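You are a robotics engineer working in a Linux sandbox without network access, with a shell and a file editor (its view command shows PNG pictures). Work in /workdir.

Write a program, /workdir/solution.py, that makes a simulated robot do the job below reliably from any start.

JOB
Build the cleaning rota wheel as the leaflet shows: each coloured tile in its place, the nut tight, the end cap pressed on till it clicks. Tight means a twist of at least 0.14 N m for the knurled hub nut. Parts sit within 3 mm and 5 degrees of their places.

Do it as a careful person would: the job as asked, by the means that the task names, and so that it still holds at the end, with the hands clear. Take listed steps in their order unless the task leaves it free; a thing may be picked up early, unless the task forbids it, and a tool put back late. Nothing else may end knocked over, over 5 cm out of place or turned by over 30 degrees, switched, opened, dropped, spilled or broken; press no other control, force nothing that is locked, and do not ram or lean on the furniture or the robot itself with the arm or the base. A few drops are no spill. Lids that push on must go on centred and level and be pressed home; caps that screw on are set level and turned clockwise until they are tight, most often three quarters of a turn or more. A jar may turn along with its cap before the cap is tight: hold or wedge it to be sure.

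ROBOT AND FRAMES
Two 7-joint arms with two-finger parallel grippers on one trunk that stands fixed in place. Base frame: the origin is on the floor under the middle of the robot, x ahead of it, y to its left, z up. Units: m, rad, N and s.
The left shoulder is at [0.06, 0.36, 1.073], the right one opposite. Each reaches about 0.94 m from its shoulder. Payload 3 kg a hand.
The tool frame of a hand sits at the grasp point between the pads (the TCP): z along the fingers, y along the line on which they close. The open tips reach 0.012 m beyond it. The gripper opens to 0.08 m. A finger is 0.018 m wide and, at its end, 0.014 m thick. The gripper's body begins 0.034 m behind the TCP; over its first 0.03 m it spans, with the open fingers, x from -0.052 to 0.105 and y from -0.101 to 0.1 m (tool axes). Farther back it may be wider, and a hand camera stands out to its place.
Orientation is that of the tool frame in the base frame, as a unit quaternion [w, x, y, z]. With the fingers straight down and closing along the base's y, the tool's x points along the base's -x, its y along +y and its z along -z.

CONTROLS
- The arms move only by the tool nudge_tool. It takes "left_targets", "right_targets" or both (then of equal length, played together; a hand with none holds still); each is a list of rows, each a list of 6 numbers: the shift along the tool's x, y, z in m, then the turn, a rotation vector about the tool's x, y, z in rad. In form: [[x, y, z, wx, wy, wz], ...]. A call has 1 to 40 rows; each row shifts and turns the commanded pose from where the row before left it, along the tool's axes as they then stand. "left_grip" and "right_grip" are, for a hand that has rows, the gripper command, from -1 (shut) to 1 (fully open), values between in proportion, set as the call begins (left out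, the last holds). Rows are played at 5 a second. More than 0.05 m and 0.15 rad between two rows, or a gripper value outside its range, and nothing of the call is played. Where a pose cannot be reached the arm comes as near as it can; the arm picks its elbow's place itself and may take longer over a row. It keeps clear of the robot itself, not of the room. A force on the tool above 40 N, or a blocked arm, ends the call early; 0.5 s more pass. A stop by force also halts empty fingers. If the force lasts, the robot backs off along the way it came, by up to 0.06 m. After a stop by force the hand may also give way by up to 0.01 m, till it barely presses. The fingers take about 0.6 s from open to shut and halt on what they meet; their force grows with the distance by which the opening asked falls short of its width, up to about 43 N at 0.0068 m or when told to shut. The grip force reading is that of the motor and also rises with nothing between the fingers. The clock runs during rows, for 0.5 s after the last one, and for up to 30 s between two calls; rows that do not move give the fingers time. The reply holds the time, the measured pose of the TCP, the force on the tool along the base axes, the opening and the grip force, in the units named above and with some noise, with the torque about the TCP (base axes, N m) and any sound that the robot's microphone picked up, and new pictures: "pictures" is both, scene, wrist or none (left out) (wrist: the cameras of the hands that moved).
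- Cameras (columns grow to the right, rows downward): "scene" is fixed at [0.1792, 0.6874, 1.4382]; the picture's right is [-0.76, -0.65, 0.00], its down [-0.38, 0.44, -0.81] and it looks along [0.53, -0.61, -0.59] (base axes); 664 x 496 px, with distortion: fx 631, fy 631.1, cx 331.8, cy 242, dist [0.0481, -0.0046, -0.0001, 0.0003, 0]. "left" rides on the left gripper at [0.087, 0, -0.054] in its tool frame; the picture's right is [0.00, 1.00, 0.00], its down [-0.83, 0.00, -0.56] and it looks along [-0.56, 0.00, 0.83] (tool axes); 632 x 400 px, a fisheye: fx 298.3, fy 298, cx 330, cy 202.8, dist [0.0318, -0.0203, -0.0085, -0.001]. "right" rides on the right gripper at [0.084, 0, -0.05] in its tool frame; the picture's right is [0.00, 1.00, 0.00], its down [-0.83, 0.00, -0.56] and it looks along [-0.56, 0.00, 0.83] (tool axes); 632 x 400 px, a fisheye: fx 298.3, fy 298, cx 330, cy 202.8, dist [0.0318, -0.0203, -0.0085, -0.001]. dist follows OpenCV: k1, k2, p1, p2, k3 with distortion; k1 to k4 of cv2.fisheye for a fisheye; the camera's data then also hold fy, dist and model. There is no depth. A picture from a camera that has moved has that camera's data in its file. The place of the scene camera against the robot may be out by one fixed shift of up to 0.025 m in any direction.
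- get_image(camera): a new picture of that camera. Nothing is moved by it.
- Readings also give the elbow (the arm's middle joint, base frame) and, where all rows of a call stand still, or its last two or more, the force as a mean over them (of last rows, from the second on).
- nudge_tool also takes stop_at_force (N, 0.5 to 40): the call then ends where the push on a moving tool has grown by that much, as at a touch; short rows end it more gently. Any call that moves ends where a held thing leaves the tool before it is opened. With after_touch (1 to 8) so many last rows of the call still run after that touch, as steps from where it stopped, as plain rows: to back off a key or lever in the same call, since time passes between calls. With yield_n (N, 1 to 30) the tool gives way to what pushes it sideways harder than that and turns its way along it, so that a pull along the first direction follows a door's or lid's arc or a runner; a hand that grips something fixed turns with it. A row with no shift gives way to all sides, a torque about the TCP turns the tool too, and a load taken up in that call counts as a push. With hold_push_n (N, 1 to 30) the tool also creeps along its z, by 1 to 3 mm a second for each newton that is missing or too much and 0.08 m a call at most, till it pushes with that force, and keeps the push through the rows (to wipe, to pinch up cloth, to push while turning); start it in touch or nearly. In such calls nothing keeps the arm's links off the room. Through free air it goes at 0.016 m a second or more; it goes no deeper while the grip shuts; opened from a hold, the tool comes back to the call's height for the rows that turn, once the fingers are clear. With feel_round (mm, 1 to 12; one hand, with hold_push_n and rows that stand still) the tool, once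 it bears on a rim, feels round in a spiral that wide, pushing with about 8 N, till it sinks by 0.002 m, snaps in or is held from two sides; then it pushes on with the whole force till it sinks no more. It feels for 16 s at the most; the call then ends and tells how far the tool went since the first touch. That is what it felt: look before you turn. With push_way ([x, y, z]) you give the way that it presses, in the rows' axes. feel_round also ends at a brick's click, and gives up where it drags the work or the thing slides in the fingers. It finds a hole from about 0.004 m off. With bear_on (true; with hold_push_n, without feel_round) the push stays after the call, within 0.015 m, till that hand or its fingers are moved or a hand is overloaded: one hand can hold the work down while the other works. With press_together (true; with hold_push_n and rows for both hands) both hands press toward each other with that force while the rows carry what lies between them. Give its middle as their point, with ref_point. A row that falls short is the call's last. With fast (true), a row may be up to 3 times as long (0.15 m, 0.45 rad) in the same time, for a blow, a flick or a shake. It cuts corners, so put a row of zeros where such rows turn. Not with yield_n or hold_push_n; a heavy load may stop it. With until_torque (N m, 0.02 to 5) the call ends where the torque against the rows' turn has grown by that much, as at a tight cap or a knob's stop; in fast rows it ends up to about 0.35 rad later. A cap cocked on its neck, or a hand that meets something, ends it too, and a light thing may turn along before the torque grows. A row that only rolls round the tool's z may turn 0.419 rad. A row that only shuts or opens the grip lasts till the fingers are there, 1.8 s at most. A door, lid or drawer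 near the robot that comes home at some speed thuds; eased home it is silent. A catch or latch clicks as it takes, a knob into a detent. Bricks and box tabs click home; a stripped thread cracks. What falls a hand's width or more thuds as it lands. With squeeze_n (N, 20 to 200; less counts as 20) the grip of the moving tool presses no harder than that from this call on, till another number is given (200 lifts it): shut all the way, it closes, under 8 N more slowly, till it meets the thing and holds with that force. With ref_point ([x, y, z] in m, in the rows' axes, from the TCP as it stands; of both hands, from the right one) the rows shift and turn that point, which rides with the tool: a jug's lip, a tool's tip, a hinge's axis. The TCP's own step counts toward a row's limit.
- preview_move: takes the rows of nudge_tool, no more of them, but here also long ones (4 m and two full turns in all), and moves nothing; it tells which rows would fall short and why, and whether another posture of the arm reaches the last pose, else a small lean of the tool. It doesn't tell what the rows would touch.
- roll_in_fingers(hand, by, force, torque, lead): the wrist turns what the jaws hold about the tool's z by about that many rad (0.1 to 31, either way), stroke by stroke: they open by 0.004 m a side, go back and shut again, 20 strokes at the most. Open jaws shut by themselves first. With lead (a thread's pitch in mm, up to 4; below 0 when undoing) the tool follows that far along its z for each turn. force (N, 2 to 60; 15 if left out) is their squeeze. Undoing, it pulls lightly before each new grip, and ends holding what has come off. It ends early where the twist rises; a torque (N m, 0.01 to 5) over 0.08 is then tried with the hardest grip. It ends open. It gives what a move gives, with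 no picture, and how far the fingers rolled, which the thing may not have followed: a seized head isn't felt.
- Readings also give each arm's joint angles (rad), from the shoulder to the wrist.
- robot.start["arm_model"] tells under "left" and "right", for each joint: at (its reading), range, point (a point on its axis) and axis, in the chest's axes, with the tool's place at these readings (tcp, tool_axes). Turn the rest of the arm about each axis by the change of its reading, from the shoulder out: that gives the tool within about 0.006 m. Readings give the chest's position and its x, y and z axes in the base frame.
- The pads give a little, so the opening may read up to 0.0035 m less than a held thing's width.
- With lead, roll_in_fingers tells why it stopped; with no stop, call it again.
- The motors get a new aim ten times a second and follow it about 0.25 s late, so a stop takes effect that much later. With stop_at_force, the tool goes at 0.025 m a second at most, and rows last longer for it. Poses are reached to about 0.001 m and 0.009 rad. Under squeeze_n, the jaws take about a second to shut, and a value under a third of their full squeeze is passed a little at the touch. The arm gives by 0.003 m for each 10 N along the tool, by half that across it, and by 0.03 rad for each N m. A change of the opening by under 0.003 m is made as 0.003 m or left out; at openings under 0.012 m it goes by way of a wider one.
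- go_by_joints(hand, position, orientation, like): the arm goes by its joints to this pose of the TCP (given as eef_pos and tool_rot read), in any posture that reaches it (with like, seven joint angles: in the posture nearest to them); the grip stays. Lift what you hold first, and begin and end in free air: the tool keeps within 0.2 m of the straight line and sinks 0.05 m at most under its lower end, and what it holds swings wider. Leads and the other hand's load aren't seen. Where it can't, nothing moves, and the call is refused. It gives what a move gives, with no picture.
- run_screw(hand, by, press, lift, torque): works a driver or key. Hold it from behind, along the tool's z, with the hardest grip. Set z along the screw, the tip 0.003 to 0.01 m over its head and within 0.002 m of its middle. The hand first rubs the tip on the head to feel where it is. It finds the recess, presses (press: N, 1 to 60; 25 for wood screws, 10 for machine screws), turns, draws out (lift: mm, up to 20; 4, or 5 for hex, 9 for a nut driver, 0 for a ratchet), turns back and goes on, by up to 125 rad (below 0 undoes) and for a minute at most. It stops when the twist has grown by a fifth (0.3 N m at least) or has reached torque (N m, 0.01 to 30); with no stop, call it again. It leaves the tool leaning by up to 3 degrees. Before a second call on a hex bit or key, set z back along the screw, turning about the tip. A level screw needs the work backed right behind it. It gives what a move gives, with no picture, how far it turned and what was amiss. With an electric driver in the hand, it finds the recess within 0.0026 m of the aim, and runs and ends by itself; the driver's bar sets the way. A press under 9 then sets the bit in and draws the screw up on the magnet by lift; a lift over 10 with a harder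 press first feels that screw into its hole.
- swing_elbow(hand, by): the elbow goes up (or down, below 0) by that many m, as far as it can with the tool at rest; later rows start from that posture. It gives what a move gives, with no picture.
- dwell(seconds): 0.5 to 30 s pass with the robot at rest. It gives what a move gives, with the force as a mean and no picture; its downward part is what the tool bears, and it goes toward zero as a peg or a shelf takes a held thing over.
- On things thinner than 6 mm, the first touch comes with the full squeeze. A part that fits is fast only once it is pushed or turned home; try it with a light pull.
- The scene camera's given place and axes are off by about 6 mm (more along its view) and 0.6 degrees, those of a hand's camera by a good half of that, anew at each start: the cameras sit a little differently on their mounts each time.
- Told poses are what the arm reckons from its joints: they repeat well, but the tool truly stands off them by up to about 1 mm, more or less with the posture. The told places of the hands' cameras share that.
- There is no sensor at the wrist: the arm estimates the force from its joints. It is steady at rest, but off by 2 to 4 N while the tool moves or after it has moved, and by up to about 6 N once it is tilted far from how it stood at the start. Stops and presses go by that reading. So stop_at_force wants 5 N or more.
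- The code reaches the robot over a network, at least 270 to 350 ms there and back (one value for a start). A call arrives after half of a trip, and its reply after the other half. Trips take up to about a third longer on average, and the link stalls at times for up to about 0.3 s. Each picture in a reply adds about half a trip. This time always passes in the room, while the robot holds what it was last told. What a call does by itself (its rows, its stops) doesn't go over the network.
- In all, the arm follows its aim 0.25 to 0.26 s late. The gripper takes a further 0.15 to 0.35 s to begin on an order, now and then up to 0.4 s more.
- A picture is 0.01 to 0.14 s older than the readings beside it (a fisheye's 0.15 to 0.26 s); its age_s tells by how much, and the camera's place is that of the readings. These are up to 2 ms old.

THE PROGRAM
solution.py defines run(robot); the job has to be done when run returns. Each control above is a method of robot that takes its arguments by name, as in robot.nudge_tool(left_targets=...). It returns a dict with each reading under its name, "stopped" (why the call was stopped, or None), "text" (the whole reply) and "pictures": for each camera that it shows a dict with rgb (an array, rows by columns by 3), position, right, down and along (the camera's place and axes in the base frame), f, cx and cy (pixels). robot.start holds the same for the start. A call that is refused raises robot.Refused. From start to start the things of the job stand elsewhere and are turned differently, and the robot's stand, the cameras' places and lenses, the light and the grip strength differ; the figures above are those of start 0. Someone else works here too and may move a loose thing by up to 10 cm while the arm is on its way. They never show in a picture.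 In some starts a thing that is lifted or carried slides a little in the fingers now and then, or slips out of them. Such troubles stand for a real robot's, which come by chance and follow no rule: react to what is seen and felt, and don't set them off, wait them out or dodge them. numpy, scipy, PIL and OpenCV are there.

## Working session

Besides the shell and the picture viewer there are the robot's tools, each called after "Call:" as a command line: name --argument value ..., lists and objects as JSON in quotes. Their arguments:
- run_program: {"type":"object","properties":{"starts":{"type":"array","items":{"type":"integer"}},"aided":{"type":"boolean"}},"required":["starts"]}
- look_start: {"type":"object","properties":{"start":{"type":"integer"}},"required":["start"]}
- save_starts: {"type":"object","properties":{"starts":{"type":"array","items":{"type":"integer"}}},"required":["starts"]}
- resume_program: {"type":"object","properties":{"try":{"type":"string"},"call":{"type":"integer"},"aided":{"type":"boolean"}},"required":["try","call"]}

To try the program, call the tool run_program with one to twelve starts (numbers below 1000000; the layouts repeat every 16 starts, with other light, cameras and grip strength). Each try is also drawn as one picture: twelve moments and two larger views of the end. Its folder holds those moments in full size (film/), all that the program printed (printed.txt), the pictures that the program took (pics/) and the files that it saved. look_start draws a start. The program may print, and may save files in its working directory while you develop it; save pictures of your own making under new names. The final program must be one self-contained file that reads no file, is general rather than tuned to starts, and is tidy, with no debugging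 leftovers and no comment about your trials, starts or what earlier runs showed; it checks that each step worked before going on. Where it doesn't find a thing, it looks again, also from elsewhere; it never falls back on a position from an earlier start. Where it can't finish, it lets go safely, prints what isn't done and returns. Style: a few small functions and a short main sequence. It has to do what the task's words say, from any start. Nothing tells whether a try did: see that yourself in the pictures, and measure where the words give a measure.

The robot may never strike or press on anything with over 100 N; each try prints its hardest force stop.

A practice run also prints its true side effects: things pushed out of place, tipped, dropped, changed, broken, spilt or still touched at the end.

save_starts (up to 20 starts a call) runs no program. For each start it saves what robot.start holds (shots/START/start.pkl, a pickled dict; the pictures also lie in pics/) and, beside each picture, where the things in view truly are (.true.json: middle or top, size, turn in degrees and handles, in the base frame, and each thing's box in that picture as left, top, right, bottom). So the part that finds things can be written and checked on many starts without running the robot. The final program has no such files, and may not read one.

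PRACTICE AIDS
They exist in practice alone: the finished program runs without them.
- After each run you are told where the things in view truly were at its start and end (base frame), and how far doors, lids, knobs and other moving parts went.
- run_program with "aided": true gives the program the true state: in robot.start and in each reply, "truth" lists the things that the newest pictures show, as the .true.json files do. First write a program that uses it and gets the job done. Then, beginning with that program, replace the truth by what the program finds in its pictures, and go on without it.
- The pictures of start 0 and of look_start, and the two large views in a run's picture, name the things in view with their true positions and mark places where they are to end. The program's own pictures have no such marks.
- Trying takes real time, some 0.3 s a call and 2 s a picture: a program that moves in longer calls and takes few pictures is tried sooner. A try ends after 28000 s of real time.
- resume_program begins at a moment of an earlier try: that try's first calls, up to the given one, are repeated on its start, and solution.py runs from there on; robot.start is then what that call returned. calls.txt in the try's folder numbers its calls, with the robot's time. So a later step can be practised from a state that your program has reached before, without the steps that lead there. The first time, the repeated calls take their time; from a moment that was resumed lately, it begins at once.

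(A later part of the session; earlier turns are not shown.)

```bash
cd /workdir; cat dev/p1_model.py
```

```text
"""Builds the cleaning rota wheel as its leaflet shows.

Poses are 4x4 matrices in the robot's base frame. A waypoint is (x, y, z, aim, lean, roll): the
fingers point down, leaning toward the heading `aim`, with the hand's camera on the upper side.
"""
import functools
import itertools

import cv2
import numpy as np
from scipy.optimize import differential_evolution, least_squares
from scipy.spatial import ConvexHull
from scipy.spatial.transform import Rotation

DEG = np.pi / 180
TABLE = 0.74                                   # height of the table's top
TABLE_X, TABLE_Y = (0.50, 1.06), (-0.55, 0.62)  # the stretch of it that is searched; a wall bounds the right
PLATE, RIB, POST = 0.014, 0.0198, 0.101        # heights on the rota base
SHOULDER = 0.073                               # where the post widens below its thread
NUT_LOOSE, NUT_TIGHT, PITCH = 0.081, 0.0735, 1.25   # the nut's height where the thread takes it and when tight; mm a turn
TORQUE = 0.3                                   # N m: twice what counts as tight
NEAR = np.array([0.67, 0.05])                  # with its post here, all of the base is in reach
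FARTHEST = 0.755                               # up to this x the hands reach the post from above


class Trouble(Exception):
    """A step did not work."""


# ---------------------------------------------------------------- geometry

def frame(shift=(0, 0, 0), turn=(0, 0, 0)):
    pose = np.eye(4)
    pose[:3, :3], pose[:3, 3] = Rotation.from_rotvec(turn).as_matrix(), shift
    return pose


def twist(pose):
    """Shift and rotation vector of a pose."""
    return np.r_[pose[:3, 3], Rotation.from_matrix(pose[:3, :3]).as_rotvec()]


def between(first, second):
    return np.linalg.inv(first) @ second


def moved(pose, points):
    return np.asarray(points) @ pose[:3, :3].T + pose[:3, 3]


def raised(pose, height):
    return frame((0, 0, height)) @ pose


def heading(pose):
    return np.arctan2(pose[1, 0], pose[0, 0])


def tilt(pose):
    return np.arccos(np.clip(pose[2, 2], -1, 1))


def near(first, second, shift, turn):
    change = twist(between(first, second))
    return np.linalg.norm(change[:3]) < shift and np.linalg.norm(change[3:]) < turn


def levelled(pose):
    return frame(pose[:3, 3], (0, 0, heading(pose)))


def toward(angle):
    return np.array([np.cos(angle), np.sin(angle), 0.0])


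def wrapped(angle):
    return (angle + np.pi) % (2 * np.pi) - np.pi


def tool_pose(waypoint):
    """The tool's pose at a waypoint, or its poses at an array of them."""
    waypoint = np.asarray(waypoint, float)
    turn = Rotation.from_euler("ZYX", waypoint[..., 3:].reshape(-1, 3) * (1, -1, 1)).as_matrix()
    pose = np.tile(np.eye(4), (len(turn), 1, 1))
    pose[:, :3, :3], pose[:, :3, 3] = turn * (1, -1, -1), waypoint[..., :3].reshape(-1, 3)
    return pose.reshape(waypoint.shape[:-1] + (4, 4))


def as_waypoint(pose):
    return np.r_[pose[:3, 3], Rotation.from_matrix(pose[:3, :3] * (1, -1, -1)).as_euler("ZYX") * (1, -1, 1)]


def filled_in(route, step=0.02, turn=0.1):
    """The waypoints of a route, with more between them."""
    points = [np.asarray(route[0], float)]
    for start, end in zip(route, route[1:]):
        change = np.subtract(end, start)
        count = max(np.linalg.norm(change[:3]) / step, np.abs(change[3:]).sum() / turn, 1)
        points.extend(np.linspace(start, end, int(np.ceil(count)) + 1)[1:])
    return np.array(points)


def circle(radius, count=36):
    return np.array([radius * toward(a)[:2] for a in np.arange(count) * 2 * np.pi / count])


def rectangle(x0, x1, y0, y1):
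    return np.array([(x0, y0), (x1, y0), (x1, y1), (x0, y1)])


def at_height(outline, z):
    return np.c_[outline, np.full(len(outline), z)]


def prism(outline, low, high):
    """A convex solid, as the planes that bound it."""
    hull = ConvexHull(np.r_[at_height(outline, low), at_height(outline, high)])
    return np.unique(hull.equations.round(7), axis=0)


def placed(pose, solids):
    return [planes @ np.linalg.inv(pose) for planes in solids]


def distance(solids, points):
    """About how far each point lies outside the solids."""
    return np.min([(planes[:, :3] @ points.T + planes[:, 3:]).max(0) for planes in solids], axis=0)


def hidden(eye, points, solids, margin):
    """Which points a solid covers: the line of sight passes all its planes inward before it passes one outward."""
    covered, rays = np.zeros(len(points), bool), np.ascontiguousarray((points - eye).T, np.float32)
    for planes in solids:
        outside = planes[:, :3] @ eye + planes[:, 3] - margin
        pace = (-planes[:, :3] / outside[:, None]).astype(np.float32)
        covered |= (pace[outside > 0] @ rays).min(0, initial=np.inf) > (pace[outside < 0] @ rays).max(0, initial=1)
    return covered


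def rim(outline, z, spacing, inward=False):
    """Points along the edge of a level face, each with the way that leads off the face."""
    rows = []
    for start, end in zip(outline, np.roll(outline, -1, axis=0)):
        length = np.linalg.norm(end - start)
        out = (end - start)[::-1] * (1, -1) / length * (-1 if inward else 1)
        count = max(1, int(length / spacing))
        rows += [(*(start + (end - start) * (i + 0.5) / count), z, *out, 0) for i in range(count)]
    return np.array(rows)


def surface(outline, z, spacing=0.005):
    """Points all over a level face."""
    low, high = outline.min(0), outline.max(0)
    grid = at_height(np.mgrid[low[0]:high[0]:spacing, low[1]:high[1]:spacing].reshape(2, -1).T, z)
    return np.r_[grid[distance([prism(outline, z - 1, z + 1)], grid) < 0], rim(outline, z, spacing / 2)[:, :3]]


def hand_shapes(opening):
    """Palm, wrist, the block on the hand's back, fingers and camera, as prisms in the tool frame."""
    half = opening / 2
    shapes = [(rectangle(-0.021, 0.021, -0.101, 0.101), -0.06, -0.034),
              (rectangle(-0.030, 0.030, -0.104, 0.104), -0.12, -0.06),
              (circle(0.06, 8), -0.2, -0.105),
              (rectangle(-0.052, 0, -0.018, 0.018), -0.08, -0.045)]
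    for side in (-1, 1):
        shapes += [(rectangle(-0.009, 0.009, side * half, side * (half + 0.014)), -0.034, 0.012),
                   (rectangle(-0.011, 0.011, side * half, side * (half + 0.026)), -0.034, -0.012)]
    return shapes + [(rectangle(0, 0.07, -0.008, 0.008), -0.096, -0.07),
                     (rectangle(0.068, 0.106, -0.017, 0.017), -0.085, -0.046)]


@functools.lru_cache
def hand_solids(opening):
    return [prism(*shape) for shape in hand_shapes(opening)]


def hand_bottom(waypoint, opening):
    """The height of the hand's lowest corner."""
    corners = np.vstack([at_height(outline, end) for outline, _, end in hand_shapes(opening)])
    return moved(tool_pose(waypoint), corners)[:, 2].min()


# ---------------------------------------------------------------- the kit

# Print that repeats round a part: how often, the bearing of one mark, its radii, and whether it is light (1) or dark (-1)
SPOKES = (6, 30 * DEG, np.r_[0.027:0.034:0.001, 0.06:0.064:0.001], -1)
WEEKS = (4, -2.4 * DEG, np.linspace(0.019, 0.025, 7), 1)


class Part:
    """A part of the kit. Its frame lies in the middle of its underside; `seat` is its place on the base."""

    def __init__(self, name, colour, tiers, seat=None, bore=0.0, marks=None):
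        self.name, self.colour, self.seat, self.bore, self.marks = name, colour, seat, bore, marks
        self.outline, self.face = tiers[0]
        self.is_tile = len(self.outline) == 4
        self.height = tiers[-1][1]
        self.grip_from = 0.0075 if self.height > 0.017 or self.is_tile else 0.002   # the fingertips stay above this
        self.width, self.radius = np.ptp(tiers[-1][0][:, 0]), np.linalg.norm(self.outline, axis=1).max()
        self.solids = [prism(outline, 0, top) for outline, top in tiers]
        self.points = np.vstack([surface(outline, top) for outline, top in tiers])
        self.corners = np.vstack([at_height(outline, z) for outline, top in tiers for z in (0, top)])
        self.edges = rim(self.outline, self.face, 0.003)
        if bore:
            self.edges = np.r_[self.edges, rim(circle(bore, 16), self.height, 1, inward=True)]
        self.turns = range(0, 360, 8) if self.is_tile else [0]   # the headings in which it is sought
        self.mottled = []                                        # where its colour tells nothing
        self.domed = False                                       # closed on top, which blends into its side
        self.pose, self.done = None, False
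        self.stopovers = []                                      # where it has been laid down on its way

    def middle(self, pose):
        return moved(pose, (0, 0, self.height / 2))

    def pose_about(self, middle, turn):
        return frame(middle, turn) @ frame((0, 0, -self.height / 2))

    def contour(self, eye):
        """The edges that show to an eye in the part's frame."""
        edges = self.edges.copy()
        if self.domed:
            edges[np.sum(edges[:, 3:] * (eye - edges[:, :3]), axis=1) > 0, 2] = 0
        return edges


def make_tile(name, colour, bearing):
    outline = np.array([(-0.0221, -0.0323), (0.0221, -0.0578), (0.0221, 0.0578), (-0.0221, 0.0323)])
    seat = frame(0.08225 * toward(bearing * DEG) + (0, 0, PLATE), (0, 0, bearing * DEG))
    return Part(name + " tile", colour, [(outline, 0.016)], seat)


def make_ring(name, colour, tiers, seat, bore=0.00435, marks=None):
    tiers = [(circle(radius), top) for radius, top in tiers]
    return Part(name, colour, tiers, frame((0, 0, seat)), bore, marks)


def make_cap():
    cap = make_ring("end cap", (4, 12, 0.3), [(0.009, 0.0155)], 0.093, bore=0)
    cap.domed = True
    cap.corners = np.vstack([at_height(circle(radius), z) for radius, z in ((0.009, 0), (0.009, 0.0135), (0.0068, 0.0168))])
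    return cap


def make_base():
    """The base's frame lies under its post, with x leading away from the label."""
    plate, label = rectangle(-0.138, 0.114, -0.13, 0.13), rectangle(-0.135, -0.115, -0.121, 0.121)
    base = Part("base", (38, 9, 0.25), [(plate, PLATE)])
    hexagon = circle(1 / np.cos(30 * DEG), 6)[::-1, ::-1]
    edges = [rim(plate, PLATE, 0.008), rim(label, PLATE, 0.008, inward=True)]
    edges[0] = edges[0][(edges[0][:, 3] < 0.5) | (np.abs(edges[0][:, 1]) > 0.07)]
    for apothem, inward in (0.0558, True), (0.0595, False), (0.105, True), (0.1086, False):
        edges.append(rim(hexagon * apothem, RIB, 0.008, inward))
    spoke = rim(rectangle(0.073, 0.12, -0.0013, 0.0013), RIB, 0.008)
    spoke = spoke[spoke[:, 3] == 0]
    for bearing in np.arange(30, 360, 60) * DEG:
        edges.append(moved(frame(turn=(0, 0, bearing)), spoke.reshape(-1, 3)).reshape(-1, 6))
    base.edges = np.vstack(edges)
    ribs = base.edges[base.edges[:, 2] > PLATE, :3]
    post = [at_height(circle(0.004, 6), z) for z in np.linspace(PLATE, POST, 20)]
    base.points = np.vstack([base.points, ribs, *post])
    base.solids.append(prism(circle(0.004, 8), 0, POST))
    base.turns, base.mottled = range(-42, 43, 3), [prism(hexagon * 0.1086, -1, 1), prism(label, -1, 1)]
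    return base


def make_leaflet():
    """The leaflet leans back from its lower edge, in the middle of which its frame lies."""
    leaflet = Part("leaflet", "white", [(rectangle(0, 0.018, -0.21, 0.21), 0.004)])
    leaflet.turns, leaflet.mottled = range(-30, 31, 2), [prism(rectangle(0.018, 0.1, -0.3, 0.3), -1, 1)]
    leaflet.points = np.array([(0.45 * z, y, z) for y in np.linspace(-0.215, 0.215, 44) for z in np.arange(0, 0.27, 0.01)])
    leaflet.solids = [np.array([(-0.91, 0, 0.41, 0), (0, -1, 0, -0.21), (0, 1, 0, -0.21), (1, 0, 0, -0.2)])]
    return leaflet


def make_kit():
    """The parts in the leaflet's order. A colour is (hue, its spread, least saturation), white or black."""
    return dict(
        blue=make_tile("blue", (221, 20, 0.35), 300),
        yellow=make_tile("yellow", (56, 12, 0.45), 240),
        red=make_tile("red", (4, 12, 0.3), 180),
        purple=make_tile("purple", (282, 22, 0.25), 120),
        green=make_tile("green", (123, 22, 0.25), 60),
        orange=make_tile("orange", (28, 11, 0.68), 0),
        spacer=make_ring("spacer bush", "white", [(0.0193, 0.018)], PLATE),
        wheel=make_ring("room number wheel", "white", [(0.067, 0.005), (0.0175, 0.019)], 0.032, marks=SPOKES),
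        disc=make_ring("week disc", (175, 18, 0.35), [(0.0274, 0.012)], 0.051, marks=WEEKS),
        collar=make_ring("brass collar", (42, 12, 0.58), [(0.01325, 0.010)], 0.063),
        nut=make_ring("hub nut", "black", [(0.0159, 0.016)], NUT_LOOSE),
        cap=make_cap())
```

```bash
cd /workdir; cat dev/p2_vision.py
```

```text
# ---------------------------------------------------------------- seeing

class View:
    """A picture from a hand's camera."""

    def __init__(self, picture, arm):
        self.picture, self.arm, self.tool = picture, arm, arm.pose
        self.rgb = picture["rgb"].astype(np.float32)
        axes = Rotation.from_matrix(np.array([picture[axis] for axis in ("right", "down", "along")]).T)
        self.told = frame(picture["position"], axes.as_rotvec())
        self.hand = placed(arm.pose, hand_solids(arm.opening)[:-2])

    @property
    def camera(self):
        return self.told @ self.arm.mount_error

    def pixels(self, points):
        lens, seen = self.picture, moved(np.linalg.inv(self.camera), points)
        across = np.hypot(seen[..., 0], seen[..., 1]) + 1e-12
        angle = np.arctan2(across, seen[..., 2]).clip(0, 1.3)
        scale = angle * np.polyval([*lens["dist"][::-1], 1], angle ** 2) / across
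        return seen[..., :2] * scale[..., None] * (lens["f"], lens["fy"]) + (lens["cx"], lens["cy"])

    def colours(self, pixels):
        pixels = np.atleast_2d(pixels).astype(np.float32)
        return cv2.remap(self.rgb, pixels[..., 0], pixels[..., 1], cv2.INTER_CUBIC)

    def shows(self, points, solids=()):
        """Which points lie in the picture, and not behind the hand or one of the solids."""
        pixels, eye = self.pixels(points), self.camera[:3, 3]
        shown = np.all((pixels > 4) & (pixels < np.subtract(self.rgb.shape[1::-1], 5)), axis=1)
        shown &= np.linalg.norm(pixels - (self.picture["cx"], self.picture["cy"]), axis=1) < 1.04 * self.picture["f"]
        shown[shown] = ~hidden(eye, points[shown], [*self.hand, *solids], 0.0015)
        return shown


def table_grid(z, step):
    x, y = np.mgrid[TABLE_X[0]:TABLE_X[1]:step, TABLE_Y[0]:TABLE_Y[1]:step]
    return np.dstack([x, y, np.full_like(x, z)])


def table_grey(view):
    points = table_grid(TABLE, 0.01)[:38].reshape(-1, 3)
    colours = view.colours(view.pixels(points[view.shows(points)])[None])[0]
    return np.median(colours[np.argsort(np.ptp(colours, axis=1) / (colours.max(1) + 1))[:len(colours) // 2]], axis=0)


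def likeness(view, grid, colour):
    """How well the picture has a colour, from 0 to 1, at the points of a level grid."""
    balanced = (view.colours(view.pixels(grid)).clip(1) / table_grey(view)).astype(np.float32)
    hue, saturation, value = cv2.split(cv2.cvtColor(cv2.blur(balanced, (2, 2), anchor=(0, 0)), cv2.COLOR_RGB2HSV))
    if colour == "white":
        return ((value - 1.2) / 0.5).clip(0, 1) * ((0.3 - saturation) / 0.1).clip(0, 1)
    if colour in ("black", "hole"):
        size = int((0.05 if colour == "black" else 0.014) / (grid[1, 0, 0] - grid[0, 0, 0]))
        darker = ((0.7 - value / cv2.morphologyEx(value, cv2.MORPH_CLOSE, np.ones((size, size)))) / 0.2).clip(0, 1)
        return darker * ((0.7 - value) / 0.2).clip(0, 1) if colour == "black" else darker
    middle, spread, least = colour
    off = np.abs((hue - middle + 180) % 360 - 180) / spread
    return ((1.3 - off) / 0.5).clip(0, 1) * ((saturation - least) / 0.1 + 0.5).clip(0, 1) * (value > 0.35)


def stencil(part, turn, step):
    """Masks of a part's face and of a band round it, as they lie in a grid."""
    reach = int((part.radius + 0.012) / step)
    cells = np.mgrid[-reach:reach + 1, -reach:reach + 1].reshape(2, -1).T * step
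    local = moved(frame(turn=(0, 0, -turn)), at_height(cells, 0))
    outside = distance([prism(part.outline, -1, 1)], local)
    face, band = outside < -0.001, (outside > 0.003) & (outside < 0.011)
    plain = distance(part.mottled, local) > 0 if part.mottled else True
    return [(mask / mask.sum()).reshape(2 * reach + 1, -1).astype(np.float32) for mask in (face & plain, band & plain)]


def guesses(view, part, solids, rest=TABLE):
    """The likeliest poses of a part that lies flat at the height `rest`, from its colour and outline."""
    step = 0.003 if part.mottled else 0.002
    grid = table_grid(rest + part.face * (1 if part.colour == "white" else 0.6), step)
    shown = view.shows(grid.reshape(-1, 3), solids).reshape(grid.shape[:2]).astype(np.float32)
    alike = (likeness(view, grid, part.colour) * shown).astype(np.float32)
    scores = []
    for turn in part.turns:
        face, band = stencil(part, turn * DEG, step)
        inside, outside, seen = (cv2.filter2D(image, -1, mask, borderType=cv2.BORDER_CONSTANT)
                                 for image, mask in ((alike, face), (alike, band), (shown, face)))
        scores.append(inside / seen.clip(0.85) - outside)
    best, turn = np.max(scores, axis=0), np.take(part.turns, np.argmax(scores, axis=0))
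    for _ in range(3):
        cell = np.unravel_index(best.argmax(), best.shape)
        if best[cell] < 0.3:
            return
        yield frame((*grid[cell][:2], rest), (0, 0, turn[cell] * DEG))
        best[np.linalg.norm(grid - grid[cell], axis=2) < 0.02] = 0


def face_colours(view, edges, pose):
    """The colour of a face just inside each of its edges: one hue, but lit or shaded as the picture shows."""
    samples = view.colours(view.pixels(moved(pose, edges[:, :3] - 0.003 * edges[:, 3:]))[None])[0]
    usual = np.median(samples, axis=0)
    nearest = np.linalg.norm(edges[:, None, :3] - edges[:, :3], axis=2).argsort(1)[:, :7]
    return np.outer(np.median((samples.sum(1) / (usual.sum() + 1))[nearest], axis=1).clip(0.2, 1.6), usual)


def find_edges(view, edges, pose, inside, reach):
    """Seeks the picture's edges up to `reach` pixels across the expected ones, leaving the colour `inside`."""
    points, out = edges[:, :3], edges[:, 3:]
    pixels = view.pixels(moved(pose, points))
    along = view.pixels(moved(pose, points + 1e-4 * np.cross((0, 0, 1), out))) - pixels
    along /= np.linalg.norm(along, axis=1, keepdims=True)
    across = along[:, ::-1] * (1, -1)
    across *= np.sign(np.sum(across * (view.pixels(moved(pose, points + 1e-4 * out)) - pixels), axis=1))[:, None]
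    offsets = np.arange(-round(reach) - 2.5, round(reach) + 2.6, 0.5)
    line = pixels[:, None] + offsets[:, None] * across[:, None]
    colours = np.mean([view.colours(line + side * along[:, None]) for side in (-1.5, -0.5, 0.5, 1.5)], axis=0)
    slope = colours[:, 5:-3] - colours[:, 3:-5]
    if inside is None:
        strength, weight = -slope @ (0.6, 0.4, 0), 1
    else:
        unlike = np.linalg.norm(colours - inside[:, None], axis=2) / (np.linalg.norm(inside, axis=1)[:, None] + 20)
        strength = np.linalg.norm(slope, axis=2)
        weight = np.exp(-(unlike[:, :-8] / 0.35) ** 2) * (unlike[:, 8:] > unlike[:, :-8])
    peak = (strength >= np.roll(strength, 1, axis=1)) & (strength > np.roll(strength, -1, axis=1))
    score = (strength * weight * peak * np.exp(-0.5 * (offsets[4:-4] / reach) ** 2))[:, 1:-1]
    row, best = np.arange(len(edges)), score.argmax(1) + 1
    before, top, after = (strength[row, best + shift] for shift in (-1, 0, 1))
    offset = offsets[4 + best] + 0.25 * (before - after) / np.minimum(before - 2 * top + after, -1e-6)
    return pixels + offset[:, None] * across, across, score.max(1) > 4


def fit(view, part, start, spread, solids=(), about=None, search=0.006):
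    """Refines a part's pose on its edges. `spread` tells how far it may be off, along and about the axes of
    the frame `about` (its own if none). Returns the pose and the share of its edges that bear it out."""
    about = start if about is None else about
    local, spread, state = between(about, start), np.r_[spread, 0.2], np.zeros(7)

    def pose_at(values):
        return about @ frame(values[:3], values[3:6]) @ local

    first = np.clip(search * view.picture["f"] / np.linalg.norm(view.camera[:3, 3] - start[:3, 3]), 3, 16)
    for reach in first, first * 0.7, max(first * 0.4, 2.5), 2, 2:
        pose = pose_at(state)
        edges = part.contour(between(pose, view.camera)[:3, 3])
        edges = edges[view.shows(moved(pose, edges[:, :3]), solids)]
        if part.name == "base" and reach > 5:
            edges = edges[edges[:, 2] < RIB]
        if len(edges) < 12:
            return start, 0.0
        inside = None if part.name == "base" else face_colours(view, edges, pose)
        pixels, across, found = find_edges(view, edges, pose, inside, reach)

        def misses(values):
            return np.sum((view.pixels(moved(pose_at(values), edges[:, :3])) - pixels) * across, axis=1) + values[6]

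        slopes = np.array([misses(state + nudge) - misses(state) for nudge in np.diag(spread) * 1e-3]).T * 1e3
        for scale in np.array([0.6, 0.3, 0.2, 0.15]) * reach:
            miss = misses(state)
            weight = found / (scale ** 2 + miss ** 2) * 0.5
            normal = slopes.T @ (slopes * weight[:, None]) + np.eye(7)
            state = state - spread * np.linalg.solve(normal, slopes.T @ (miss * weight) + state / spread)
    share = np.sum(found & (np.abs(misses(state)) < 0.7)) / max(len(edges), min(0.4 * len(part.edges), 50))
    return pose_at(state), share


FOUND, CONFIRMED = 0.7, 0.42   # the share of edges that it takes to find a thing anew, and where it is expected
ON_TABLE = (0.006, 0.006, 0.0004, 0.002, 0.002, 0.1)
ANYHOW = (0.006, 0.006, 0.006, 0.05, 0.05, 0.1)
ON_POST = (0.0005, 0.0005, 0.006, 0.01, 0.01, 0.1)
IN_HAND = (0.003, 0.001, 0.002, 0.01, 0.03, 0.02)


def search(view, part, solids, spread=ON_TABLE, rest=TABLE):
    """The best fit of a part anywhere in a picture."""
    best = None, 0.0
    for guess in guesses(view, part, solids, rest):
        best = max(best, fit(view, part, guess, spread, solids), key=lambda result: result[1])
        if best[1] > 0.9:
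            break
    return best


class Silhouette:
    """Where a picture has a part's colour, as seen on a level patch just above the part."""

    def __init__(self, view, part, middle, solids):
        self.part, self.eye, self.step = part, view.camera[:3, 3], (part.radius + 0.025) / 70
        sight = self.eye - middle
        x, y = np.mgrid[-70:71, -70:71] * self.step
        self.patch = np.dstack([x, y, 0 * x]) + middle + sight / sight[2] * (part.height / 2 + 0.008)
        self.shown = view.shows(self.patch.reshape(-1, 3), solids).reshape(x.shape)
        self.alike = likeness(view, self.patch, part.colour) * self.shown

    def drawn(self, points):
        """The cells of the patch that the hull of the points covers."""
        rays, origin = points - self.eye, self.patch[0, 0]
        cells = (self.eye + rays * (origin[2] - self.eye[2]) / rays[:, 2:] - origin)[:, 1::-1] / self.step
        hull = cv2.convexHull((cells * 16).astype(np.int32))
        return cv2.fillConvexPoly(np.zeros(self.shown.shape, np.uint8), hull, 1, shift=4) > 0

    def match(self, pose):
        """How well the part in this pose would cover that colour, from 0 to 1."""
        covered = self.drawn(moved(pose, self.part.corners)) & self.shown
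        both = self.alike[covered].sum()
        return both / (np.count_nonzero(covered) + self.alike.sum() - both + 50)


def candidates(views, part, solids):
    """Level poses, at the heights of the things it can lie on, where pictures have a part's colour or its bore."""
    for view, height in itertools.product(views, TABLE + np.array([0, 0.015, 0.033, 0.057, SHOULDER, 0.093])):
        yield from guesses(view, part, solids, height)
        if part.bore:
            bore = Part("bore", "hole", [(circle(part.bore), 0.001)])
            yield from (raised(pose, -part.height) for pose in guesses(view, bore, solids, height + part.height))


def evidence(views, part, pose, solids):
    """How well the part's colour and edges in all pictures bear out a pose, from 0 to 2."""
    return np.mean([Silhouette(view, part, part.middle(pose), solids).match(pose)
                    + fit(view, part, pose, ANYHOW, solids)[1] ** 2 for view in views])


def free_pose(views, part, rough, solids):
    """The pose near a rough one, tilted in any way, that agrees best with the part's colour in all pictures."""
    def pose_at(values):
        turn = frame(turn=(*values[3:5], 0)) @ frame(turn=(0, 0, heading(rough) + values[5] * part.is_tile))
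        return part.pose_about(part.middle(rough) + values[:3], twist(turn)[3:])

    silhouettes = [Silhouette(view, part, part.middle(rough), solids) for view in views]
    tipped = 0.6 if part.radius > 0.05 else 1.7
    bounds = [(-most, most) for most in (0.012, 0.012, 0.016, tipped, tipped, 0.3)]
    result = differential_evolution(lambda values: -np.mean([each.match(pose_at(values)) for each in silhouettes]),
                                    bounds, maxiter=50, tol=0.002, polish=False, seed=0)
    return pose_at(result.x), -result.fun


def crossing(eyes, points):
    """The point nearest to all lines of sight from the eyes through the points."""
    rays = (points - eyes) / np.linalg.norm(points - eyes, axis=1, keepdims=True)
    across = np.eye(3) - 0.99 * rays[:, :, None] * rays[:, None]
    return np.linalg.solve(across.sum(0), np.einsum("nij,nj->i", across, points))


def exact_pose(views, part, rough, solids):
    """A part's pose by pictures from several sides, or None: first by its colour, then by its edges if they are clear."""
    pose, match = free_pose(views, part, rough, solids)
    level = part.pose_about(part.middle(pose), (0, 0, heading(pose if tilt(pose) < 30 * DEG else rough)))
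    options = [[fit(view, part, start, ANYHOW, solids) for view in views] for start in (rough, level, pose)]
    fits = options[np.argmax([np.mean([share for _, share in fits]) for fits in options] + np.array([0.05, 0.05, 0]))]
    clear = [(share, view, found) for view, (found, share) in zip(views, fits) if share > FOUND]
    if len(clear) < min(len(views), 2) or (part.domed and tilt(pose) > 50 * DEG):
        return pose if match > 0.3 else None
    _, view, best = max(clear, key=lambda each: each[0])
    middle = crossing(*np.array([(view.camera[:3, 3], part.middle(found)) for _, view, found in clear]).swapaxes(0, 1))
    return by_print(view, part, part.pose_about(middle, twist(best)[3:]))


def shows_bore(views, part, pose):
    """Whether the middle of a part's top is much darker than its rim."""
    rings = moved(pose, np.array([at_height(circle(radius, 12), part.height) for radius in (0.0015, 0.006)]))
    middle, outer = np.transpose([view.colours(view.pixels(rings)).mean((1, 2)) for view in views])
    return np.median(middle / (outer + 1)) < 0.65


def by_print(view, part, pose):
    """A round part's pose, turned by the least angle that matches its print, if it has any."""
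    if part.marks is None:
        return pose
    count, bearing, radii, sign = part.marks
    rings = moved(pose, np.array([at_height(circle(radius, 360), part.face) for radius in radii]))
    shade = view.colours(view.pixels(rings)) @ (0.7, 0.3, 0) + 1
    ground = np.median([np.roll(shade, shift, axis=1) for shift in range(-40, 41, 4)], axis=0)
    ink = (sign * (shade / ground - 1) - 0.1).clip(0, 0.5) * view.shows(rings.reshape(-1, 3)).reshape(shade.shape)
    turn = np.angle(ink.sum(0) @ np.exp(1j * count * (np.arange(360) * DEG - bearing))) / count
    return pose @ frame(turn=(0, 0, turn))
```

```bash
cd /workdir; cat dev/p3_arm.py
```

```text
# ---------------------------------------------------------------- moving

FREE_AIR = TABLE + 0.19   # the fingertips clear everything on the table from here up


def in_free_air(waypoint):
    return np.r_[waypoint[:2], max(waypoint[2], FREE_AIR), waypoint[3:]]


class Chain:
    """An arm's kinematics, for many postures at once."""

    def __init__(self, model, chest, lane):
        self.lane = lane   # the span of y that is free for the elbow, the wrist and the hand
        self.zero, (self.low, self.high) = np.array(model["at"]), np.array(model["range"]).T
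        self.points, self.axes = np.add(model["point"], chest), np.array(model["axis"])
        self.tcp, self.turn = np.add(model["tcp"], chest), np.array(model["tool_axes"]).T
        self.mirror = np.sign(self.axes[0, 2])

    def forward(self, joints):
        turn, shift, points, axes = np.eye(3)[None], np.zeros((len(joints), 3)), [], []
        for point, axis, change in zip(self.points, self.axes, (joints - self.zero).T):
            points.append(turn @ point + shift)
            axes.append(np.broadcast_to(turn @ axis, shift.shape))
            turn = turn @ Rotation.from_rotvec(np.outer(change, axis)).as_matrix()
            shift = points[-1] - turn @ point
        return turn @ self.tcp + shift, turn @ self.turn, np.stack(points, 1), np.stack(axes, 1)

    def step(self, joints, goals, damping):
        """One least-motion step toward the goals; also the miss before it and the joints' places."""
        tcp, turn, points, axes = self.forward(joints)
        spin = Rotation.from_matrix(goals[:, :3, :3] @ turn.transpose(0, 2, 1)).as_rotvec()
        miss = np.c_[goals[:, :3, 3] - tcp, 0.3 * spin]
        slopes = np.concatenate([np.cross(axes, tcp[:, None] - points), 0.3 * axes], 2)
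        change = (slopes @ np.linalg.solve(slopes.transpose(0, 2, 1) @ slopes + damping * np.eye(6), miss[..., None]))
        change = change[..., 0] / (np.abs(change).max(1) / 0.4).clip(1)
        return (joints + change).clip(self.low, self.high), np.linalg.norm(miss, axis=1), points

    def postures(self, waypoints, wrist):
        """Elbow-up postures for the waypoints, begun from the angles `wrist` of the last joint."""
        reach = waypoints[:, :2] - self.points[0, :2]
        joints = np.tile([0, 0.7, 0, 1.5, 0, 0.9, 0], (len(waypoints), 1))
        joints[:, 0], joints[:, 6] = self.mirror * np.arctan2(reach[:, 1], reach[:, 0]), wrist
        for damping in [1e-2] * 8 + [1e-3] * 8 + [1e-4] * 4:
            joints = self.step(joints, tool_pose(waypoints), damping)[0]
        return joints

    def strain(self, joints, routes):
        """How near the arm comes to its limits and to the sides of its lane along routes; infinite if it cannot follow."""
        worst, joints = np.zeros(len(routes)), joints.copy()
        for leg in range(routes.shape[1] - 1):
            change = routes[:, leg + 1] - routes[:, leg]
            for share in np.linspace(0, 1, int(np.abs(change / np.repeat((0.05, 0.25), 3)).max()) + 2)[1:]:
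                live = np.flatnonzero(np.isfinite(worst))
                if len(live):
                    goals = tool_pose(routes[live, leg] + share * change[live])
                    for _ in range(3):
                        joints[live], miss, points = self.step(joints[live], goals, 1e-4)
                    worst[live] = np.maximum(worst[live], self.unease(joints[live], miss, points))
        return worst

    def unease(self, joints, miss, points):
        room = np.minimum(joints - self.low, self.high - joints).min(1)
        stretch = np.linalg.norm(points[:, 5] - points[:, 0], axis=1)
        aside = np.minimum(points[:, 3:, 1] - self.lane[0], self.lane[1] - points[:, 3:, 1]).min(1)
        cost = (((0.35 - room) / 0.15).clip(0) ** 2 + ((stretch - 0.69) / 0.012).clip(0) ** 2
                + ((0.045 - aside) / 0.02).clip(0) ** 2 + joints[:, 2] ** 2 + 0.2 * joints[:, 4] ** 2)
        able = (miss < 0.002) & (room > 0.1) & (stretch < 0.716) & (aside > 0) & (joints[:, 3] > 0.5)
        return np.where(able, cost, np.inf)

    def rate(self, routes):
        """For each route the best posture to begin it in, and its strain."""
        if not routes:
            return [], []
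        routes = np.array(routes, float)
        begins = np.array([self.postures(routes[:, 0], wrist) for wrist in (-2.6, -0.8, 1.0)])
        strains = np.array([self.strain(joints, routes) for joints in begins])
        return begins[strains.argmin(0), np.arange(len(routes))], strains.min(0)


class Arm:
    """One arm with its gripper and camera."""

    def __init__(self, robot, side):
        self.robot, self.side = robot, side
        lane, home = ((-0.13, 0.75), (0.42, 0.52)) if side == "left" else ((TABLE_Y[0] + 0.125, 0.28), (0.4, -0.36))
        self.chain = Chain(robot.start["arm_model"][side], robot.start["chest position"], lane)
        self.shoulder = self.chain.points[0]
        self.home = np.array([*home, TABLE + 0.3, np.pi, 0, 0])
        self.mount_error, self.parked, self.heard = np.eye(4), False, ""
        self.read(robot.start)

    def read(self, reply):
        w, x, y, z = reply[self.side + "_tool_rot"]
        self.pose = frame(reply[self.side + "_eef_pos"], Rotation.from_quat((x, y, z, w)).as_rotvec())
        self.joints = np.array(reply[self.side + "_joint angles"])
        self.opening, self.force = reply[self.side + "_opening"], np.array(reply[self.side + "_force"])
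        self.reply, self.heard = reply, self.heard + str(reply.get("heard") or "")
        return reply["stopped"]

    def bearing(self, point):
        """The heading from the shoulder to a point."""
        return np.arctan2(point[1] - self.shoulder[1], point[0] - self.shoulder[0])

    def span(self, pose):
        """How far from the shoulder a pose lies, seen from above."""
        return np.linalg.norm(pose[:2, 3] - self.shoulder[:2])

    def nudge(self, rows, opening=None, **options):
        if opening is not None:
            options[self.side + "_grip"] = float(np.clip(opening / 0.04 - 1, -1, 1))
        options[self.side + "_targets"] = np.array(rows, float).tolist()
        return self.read(self.robot.nudge_tool(**options))

    def grip(self, opening):
        return self.nudge(np.zeros((1, 6)), opening)

    def look(self):
        self.nudge(np.zeros((1, 6)), pictures="wrist")
        return View(self.reply["pictures"][self.side], self)

    def through(self, poses, **options):
        """Moves the tool through poses that lie near each other. Returns why it stopped early, if it did."""
        for first in range(0, len(poses), 40):
            some = [self.pose, *poses[first:first + 40]]
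            stopped = self.nudge([twist(between(a, b)) for a, b in zip(some, some[1:])], **options)
            if stopped:
                return stopped
        return None

    def move(self, goal, step=0.025, **options):
        change = twist(between(self.pose, goal))
        count = int(max(np.linalg.norm(change[:3]) / step, np.linalg.norm(change[3:]) / 0.1)) + 1
        return self.through([self.pose @ frame(*(change * (i + 1) / count).reshape(2, 3)) for i in range(count)],
                            **options)

    def follow(self, route):
        poses = tool_pose(filled_in(route, 0.025))
        if not near(self.pose, poses[0], 0.01, 0.03):
            self.move(poses[0], 0.01)
        return self.through(poses[1:])

    def settle(self, goal, point):
        """Goes to a pose until a point that rides with the tool is there, as far as the joints' grain allows."""
        for attempt in range(5):
            stopped = self.move(goal, 0.01, stop_at_force=10)
            miss = moved(self.pose, point) - moved(goal, point)
            if stopped or np.linalg.norm(miss[:2]) < 0.0004 + 0.0001 * attempt:
                return stopped
        return None

    def feel_down(self):
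        """Feels round for the way on, and sinks as far as it leads."""
        self.nudge(np.zeros((3, 6)), hold_push_n=5, feel_round=2, push_way=(-self.pose[2, :3]).tolist())

    def rise(self, height):
        if self.pose[2, 3] < height - 0.002:
            self.move(raised(self.pose, height - self.pose[2, 3]))

    def posture(self, waypoint):
        """The joint angles above a waypoint from which the arm gets down to it, or None."""
        (joints,), (strain,) = self.chain.rate([[in_free_air(waypoint), waypoint]])
        return joints if np.isfinite(strain) else None

    def travel(self, waypoint, joints=None):
        """Takes the empty hand to a waypoint by way of free air. False if it cannot get there."""
        above, joints = in_free_air(waypoint), self.posture(waypoint) if joints is None else joints
        if joints is None:
            return False
        self.rise(FREE_AIR)
        x, y, z, w = Rotation.from_matrix(tool_pose(above)[:3, :3]).as_quat().tolist()
        try:
            stopped = self.read(self.robot.go_by_joints(hand=self.side, position=above[:3].tolist(),
                                                        orientation=[w, x, y, z], like=joints.tolist()))
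        except self.robot.Refused:
            return False
        self.parked = False
        return not stopped and (above[2] == waypoint[2] or not self.move(tool_pose(waypoint)))

    def park(self):
        if not self.parked:
            self.parked = self.travel(self.home)
```

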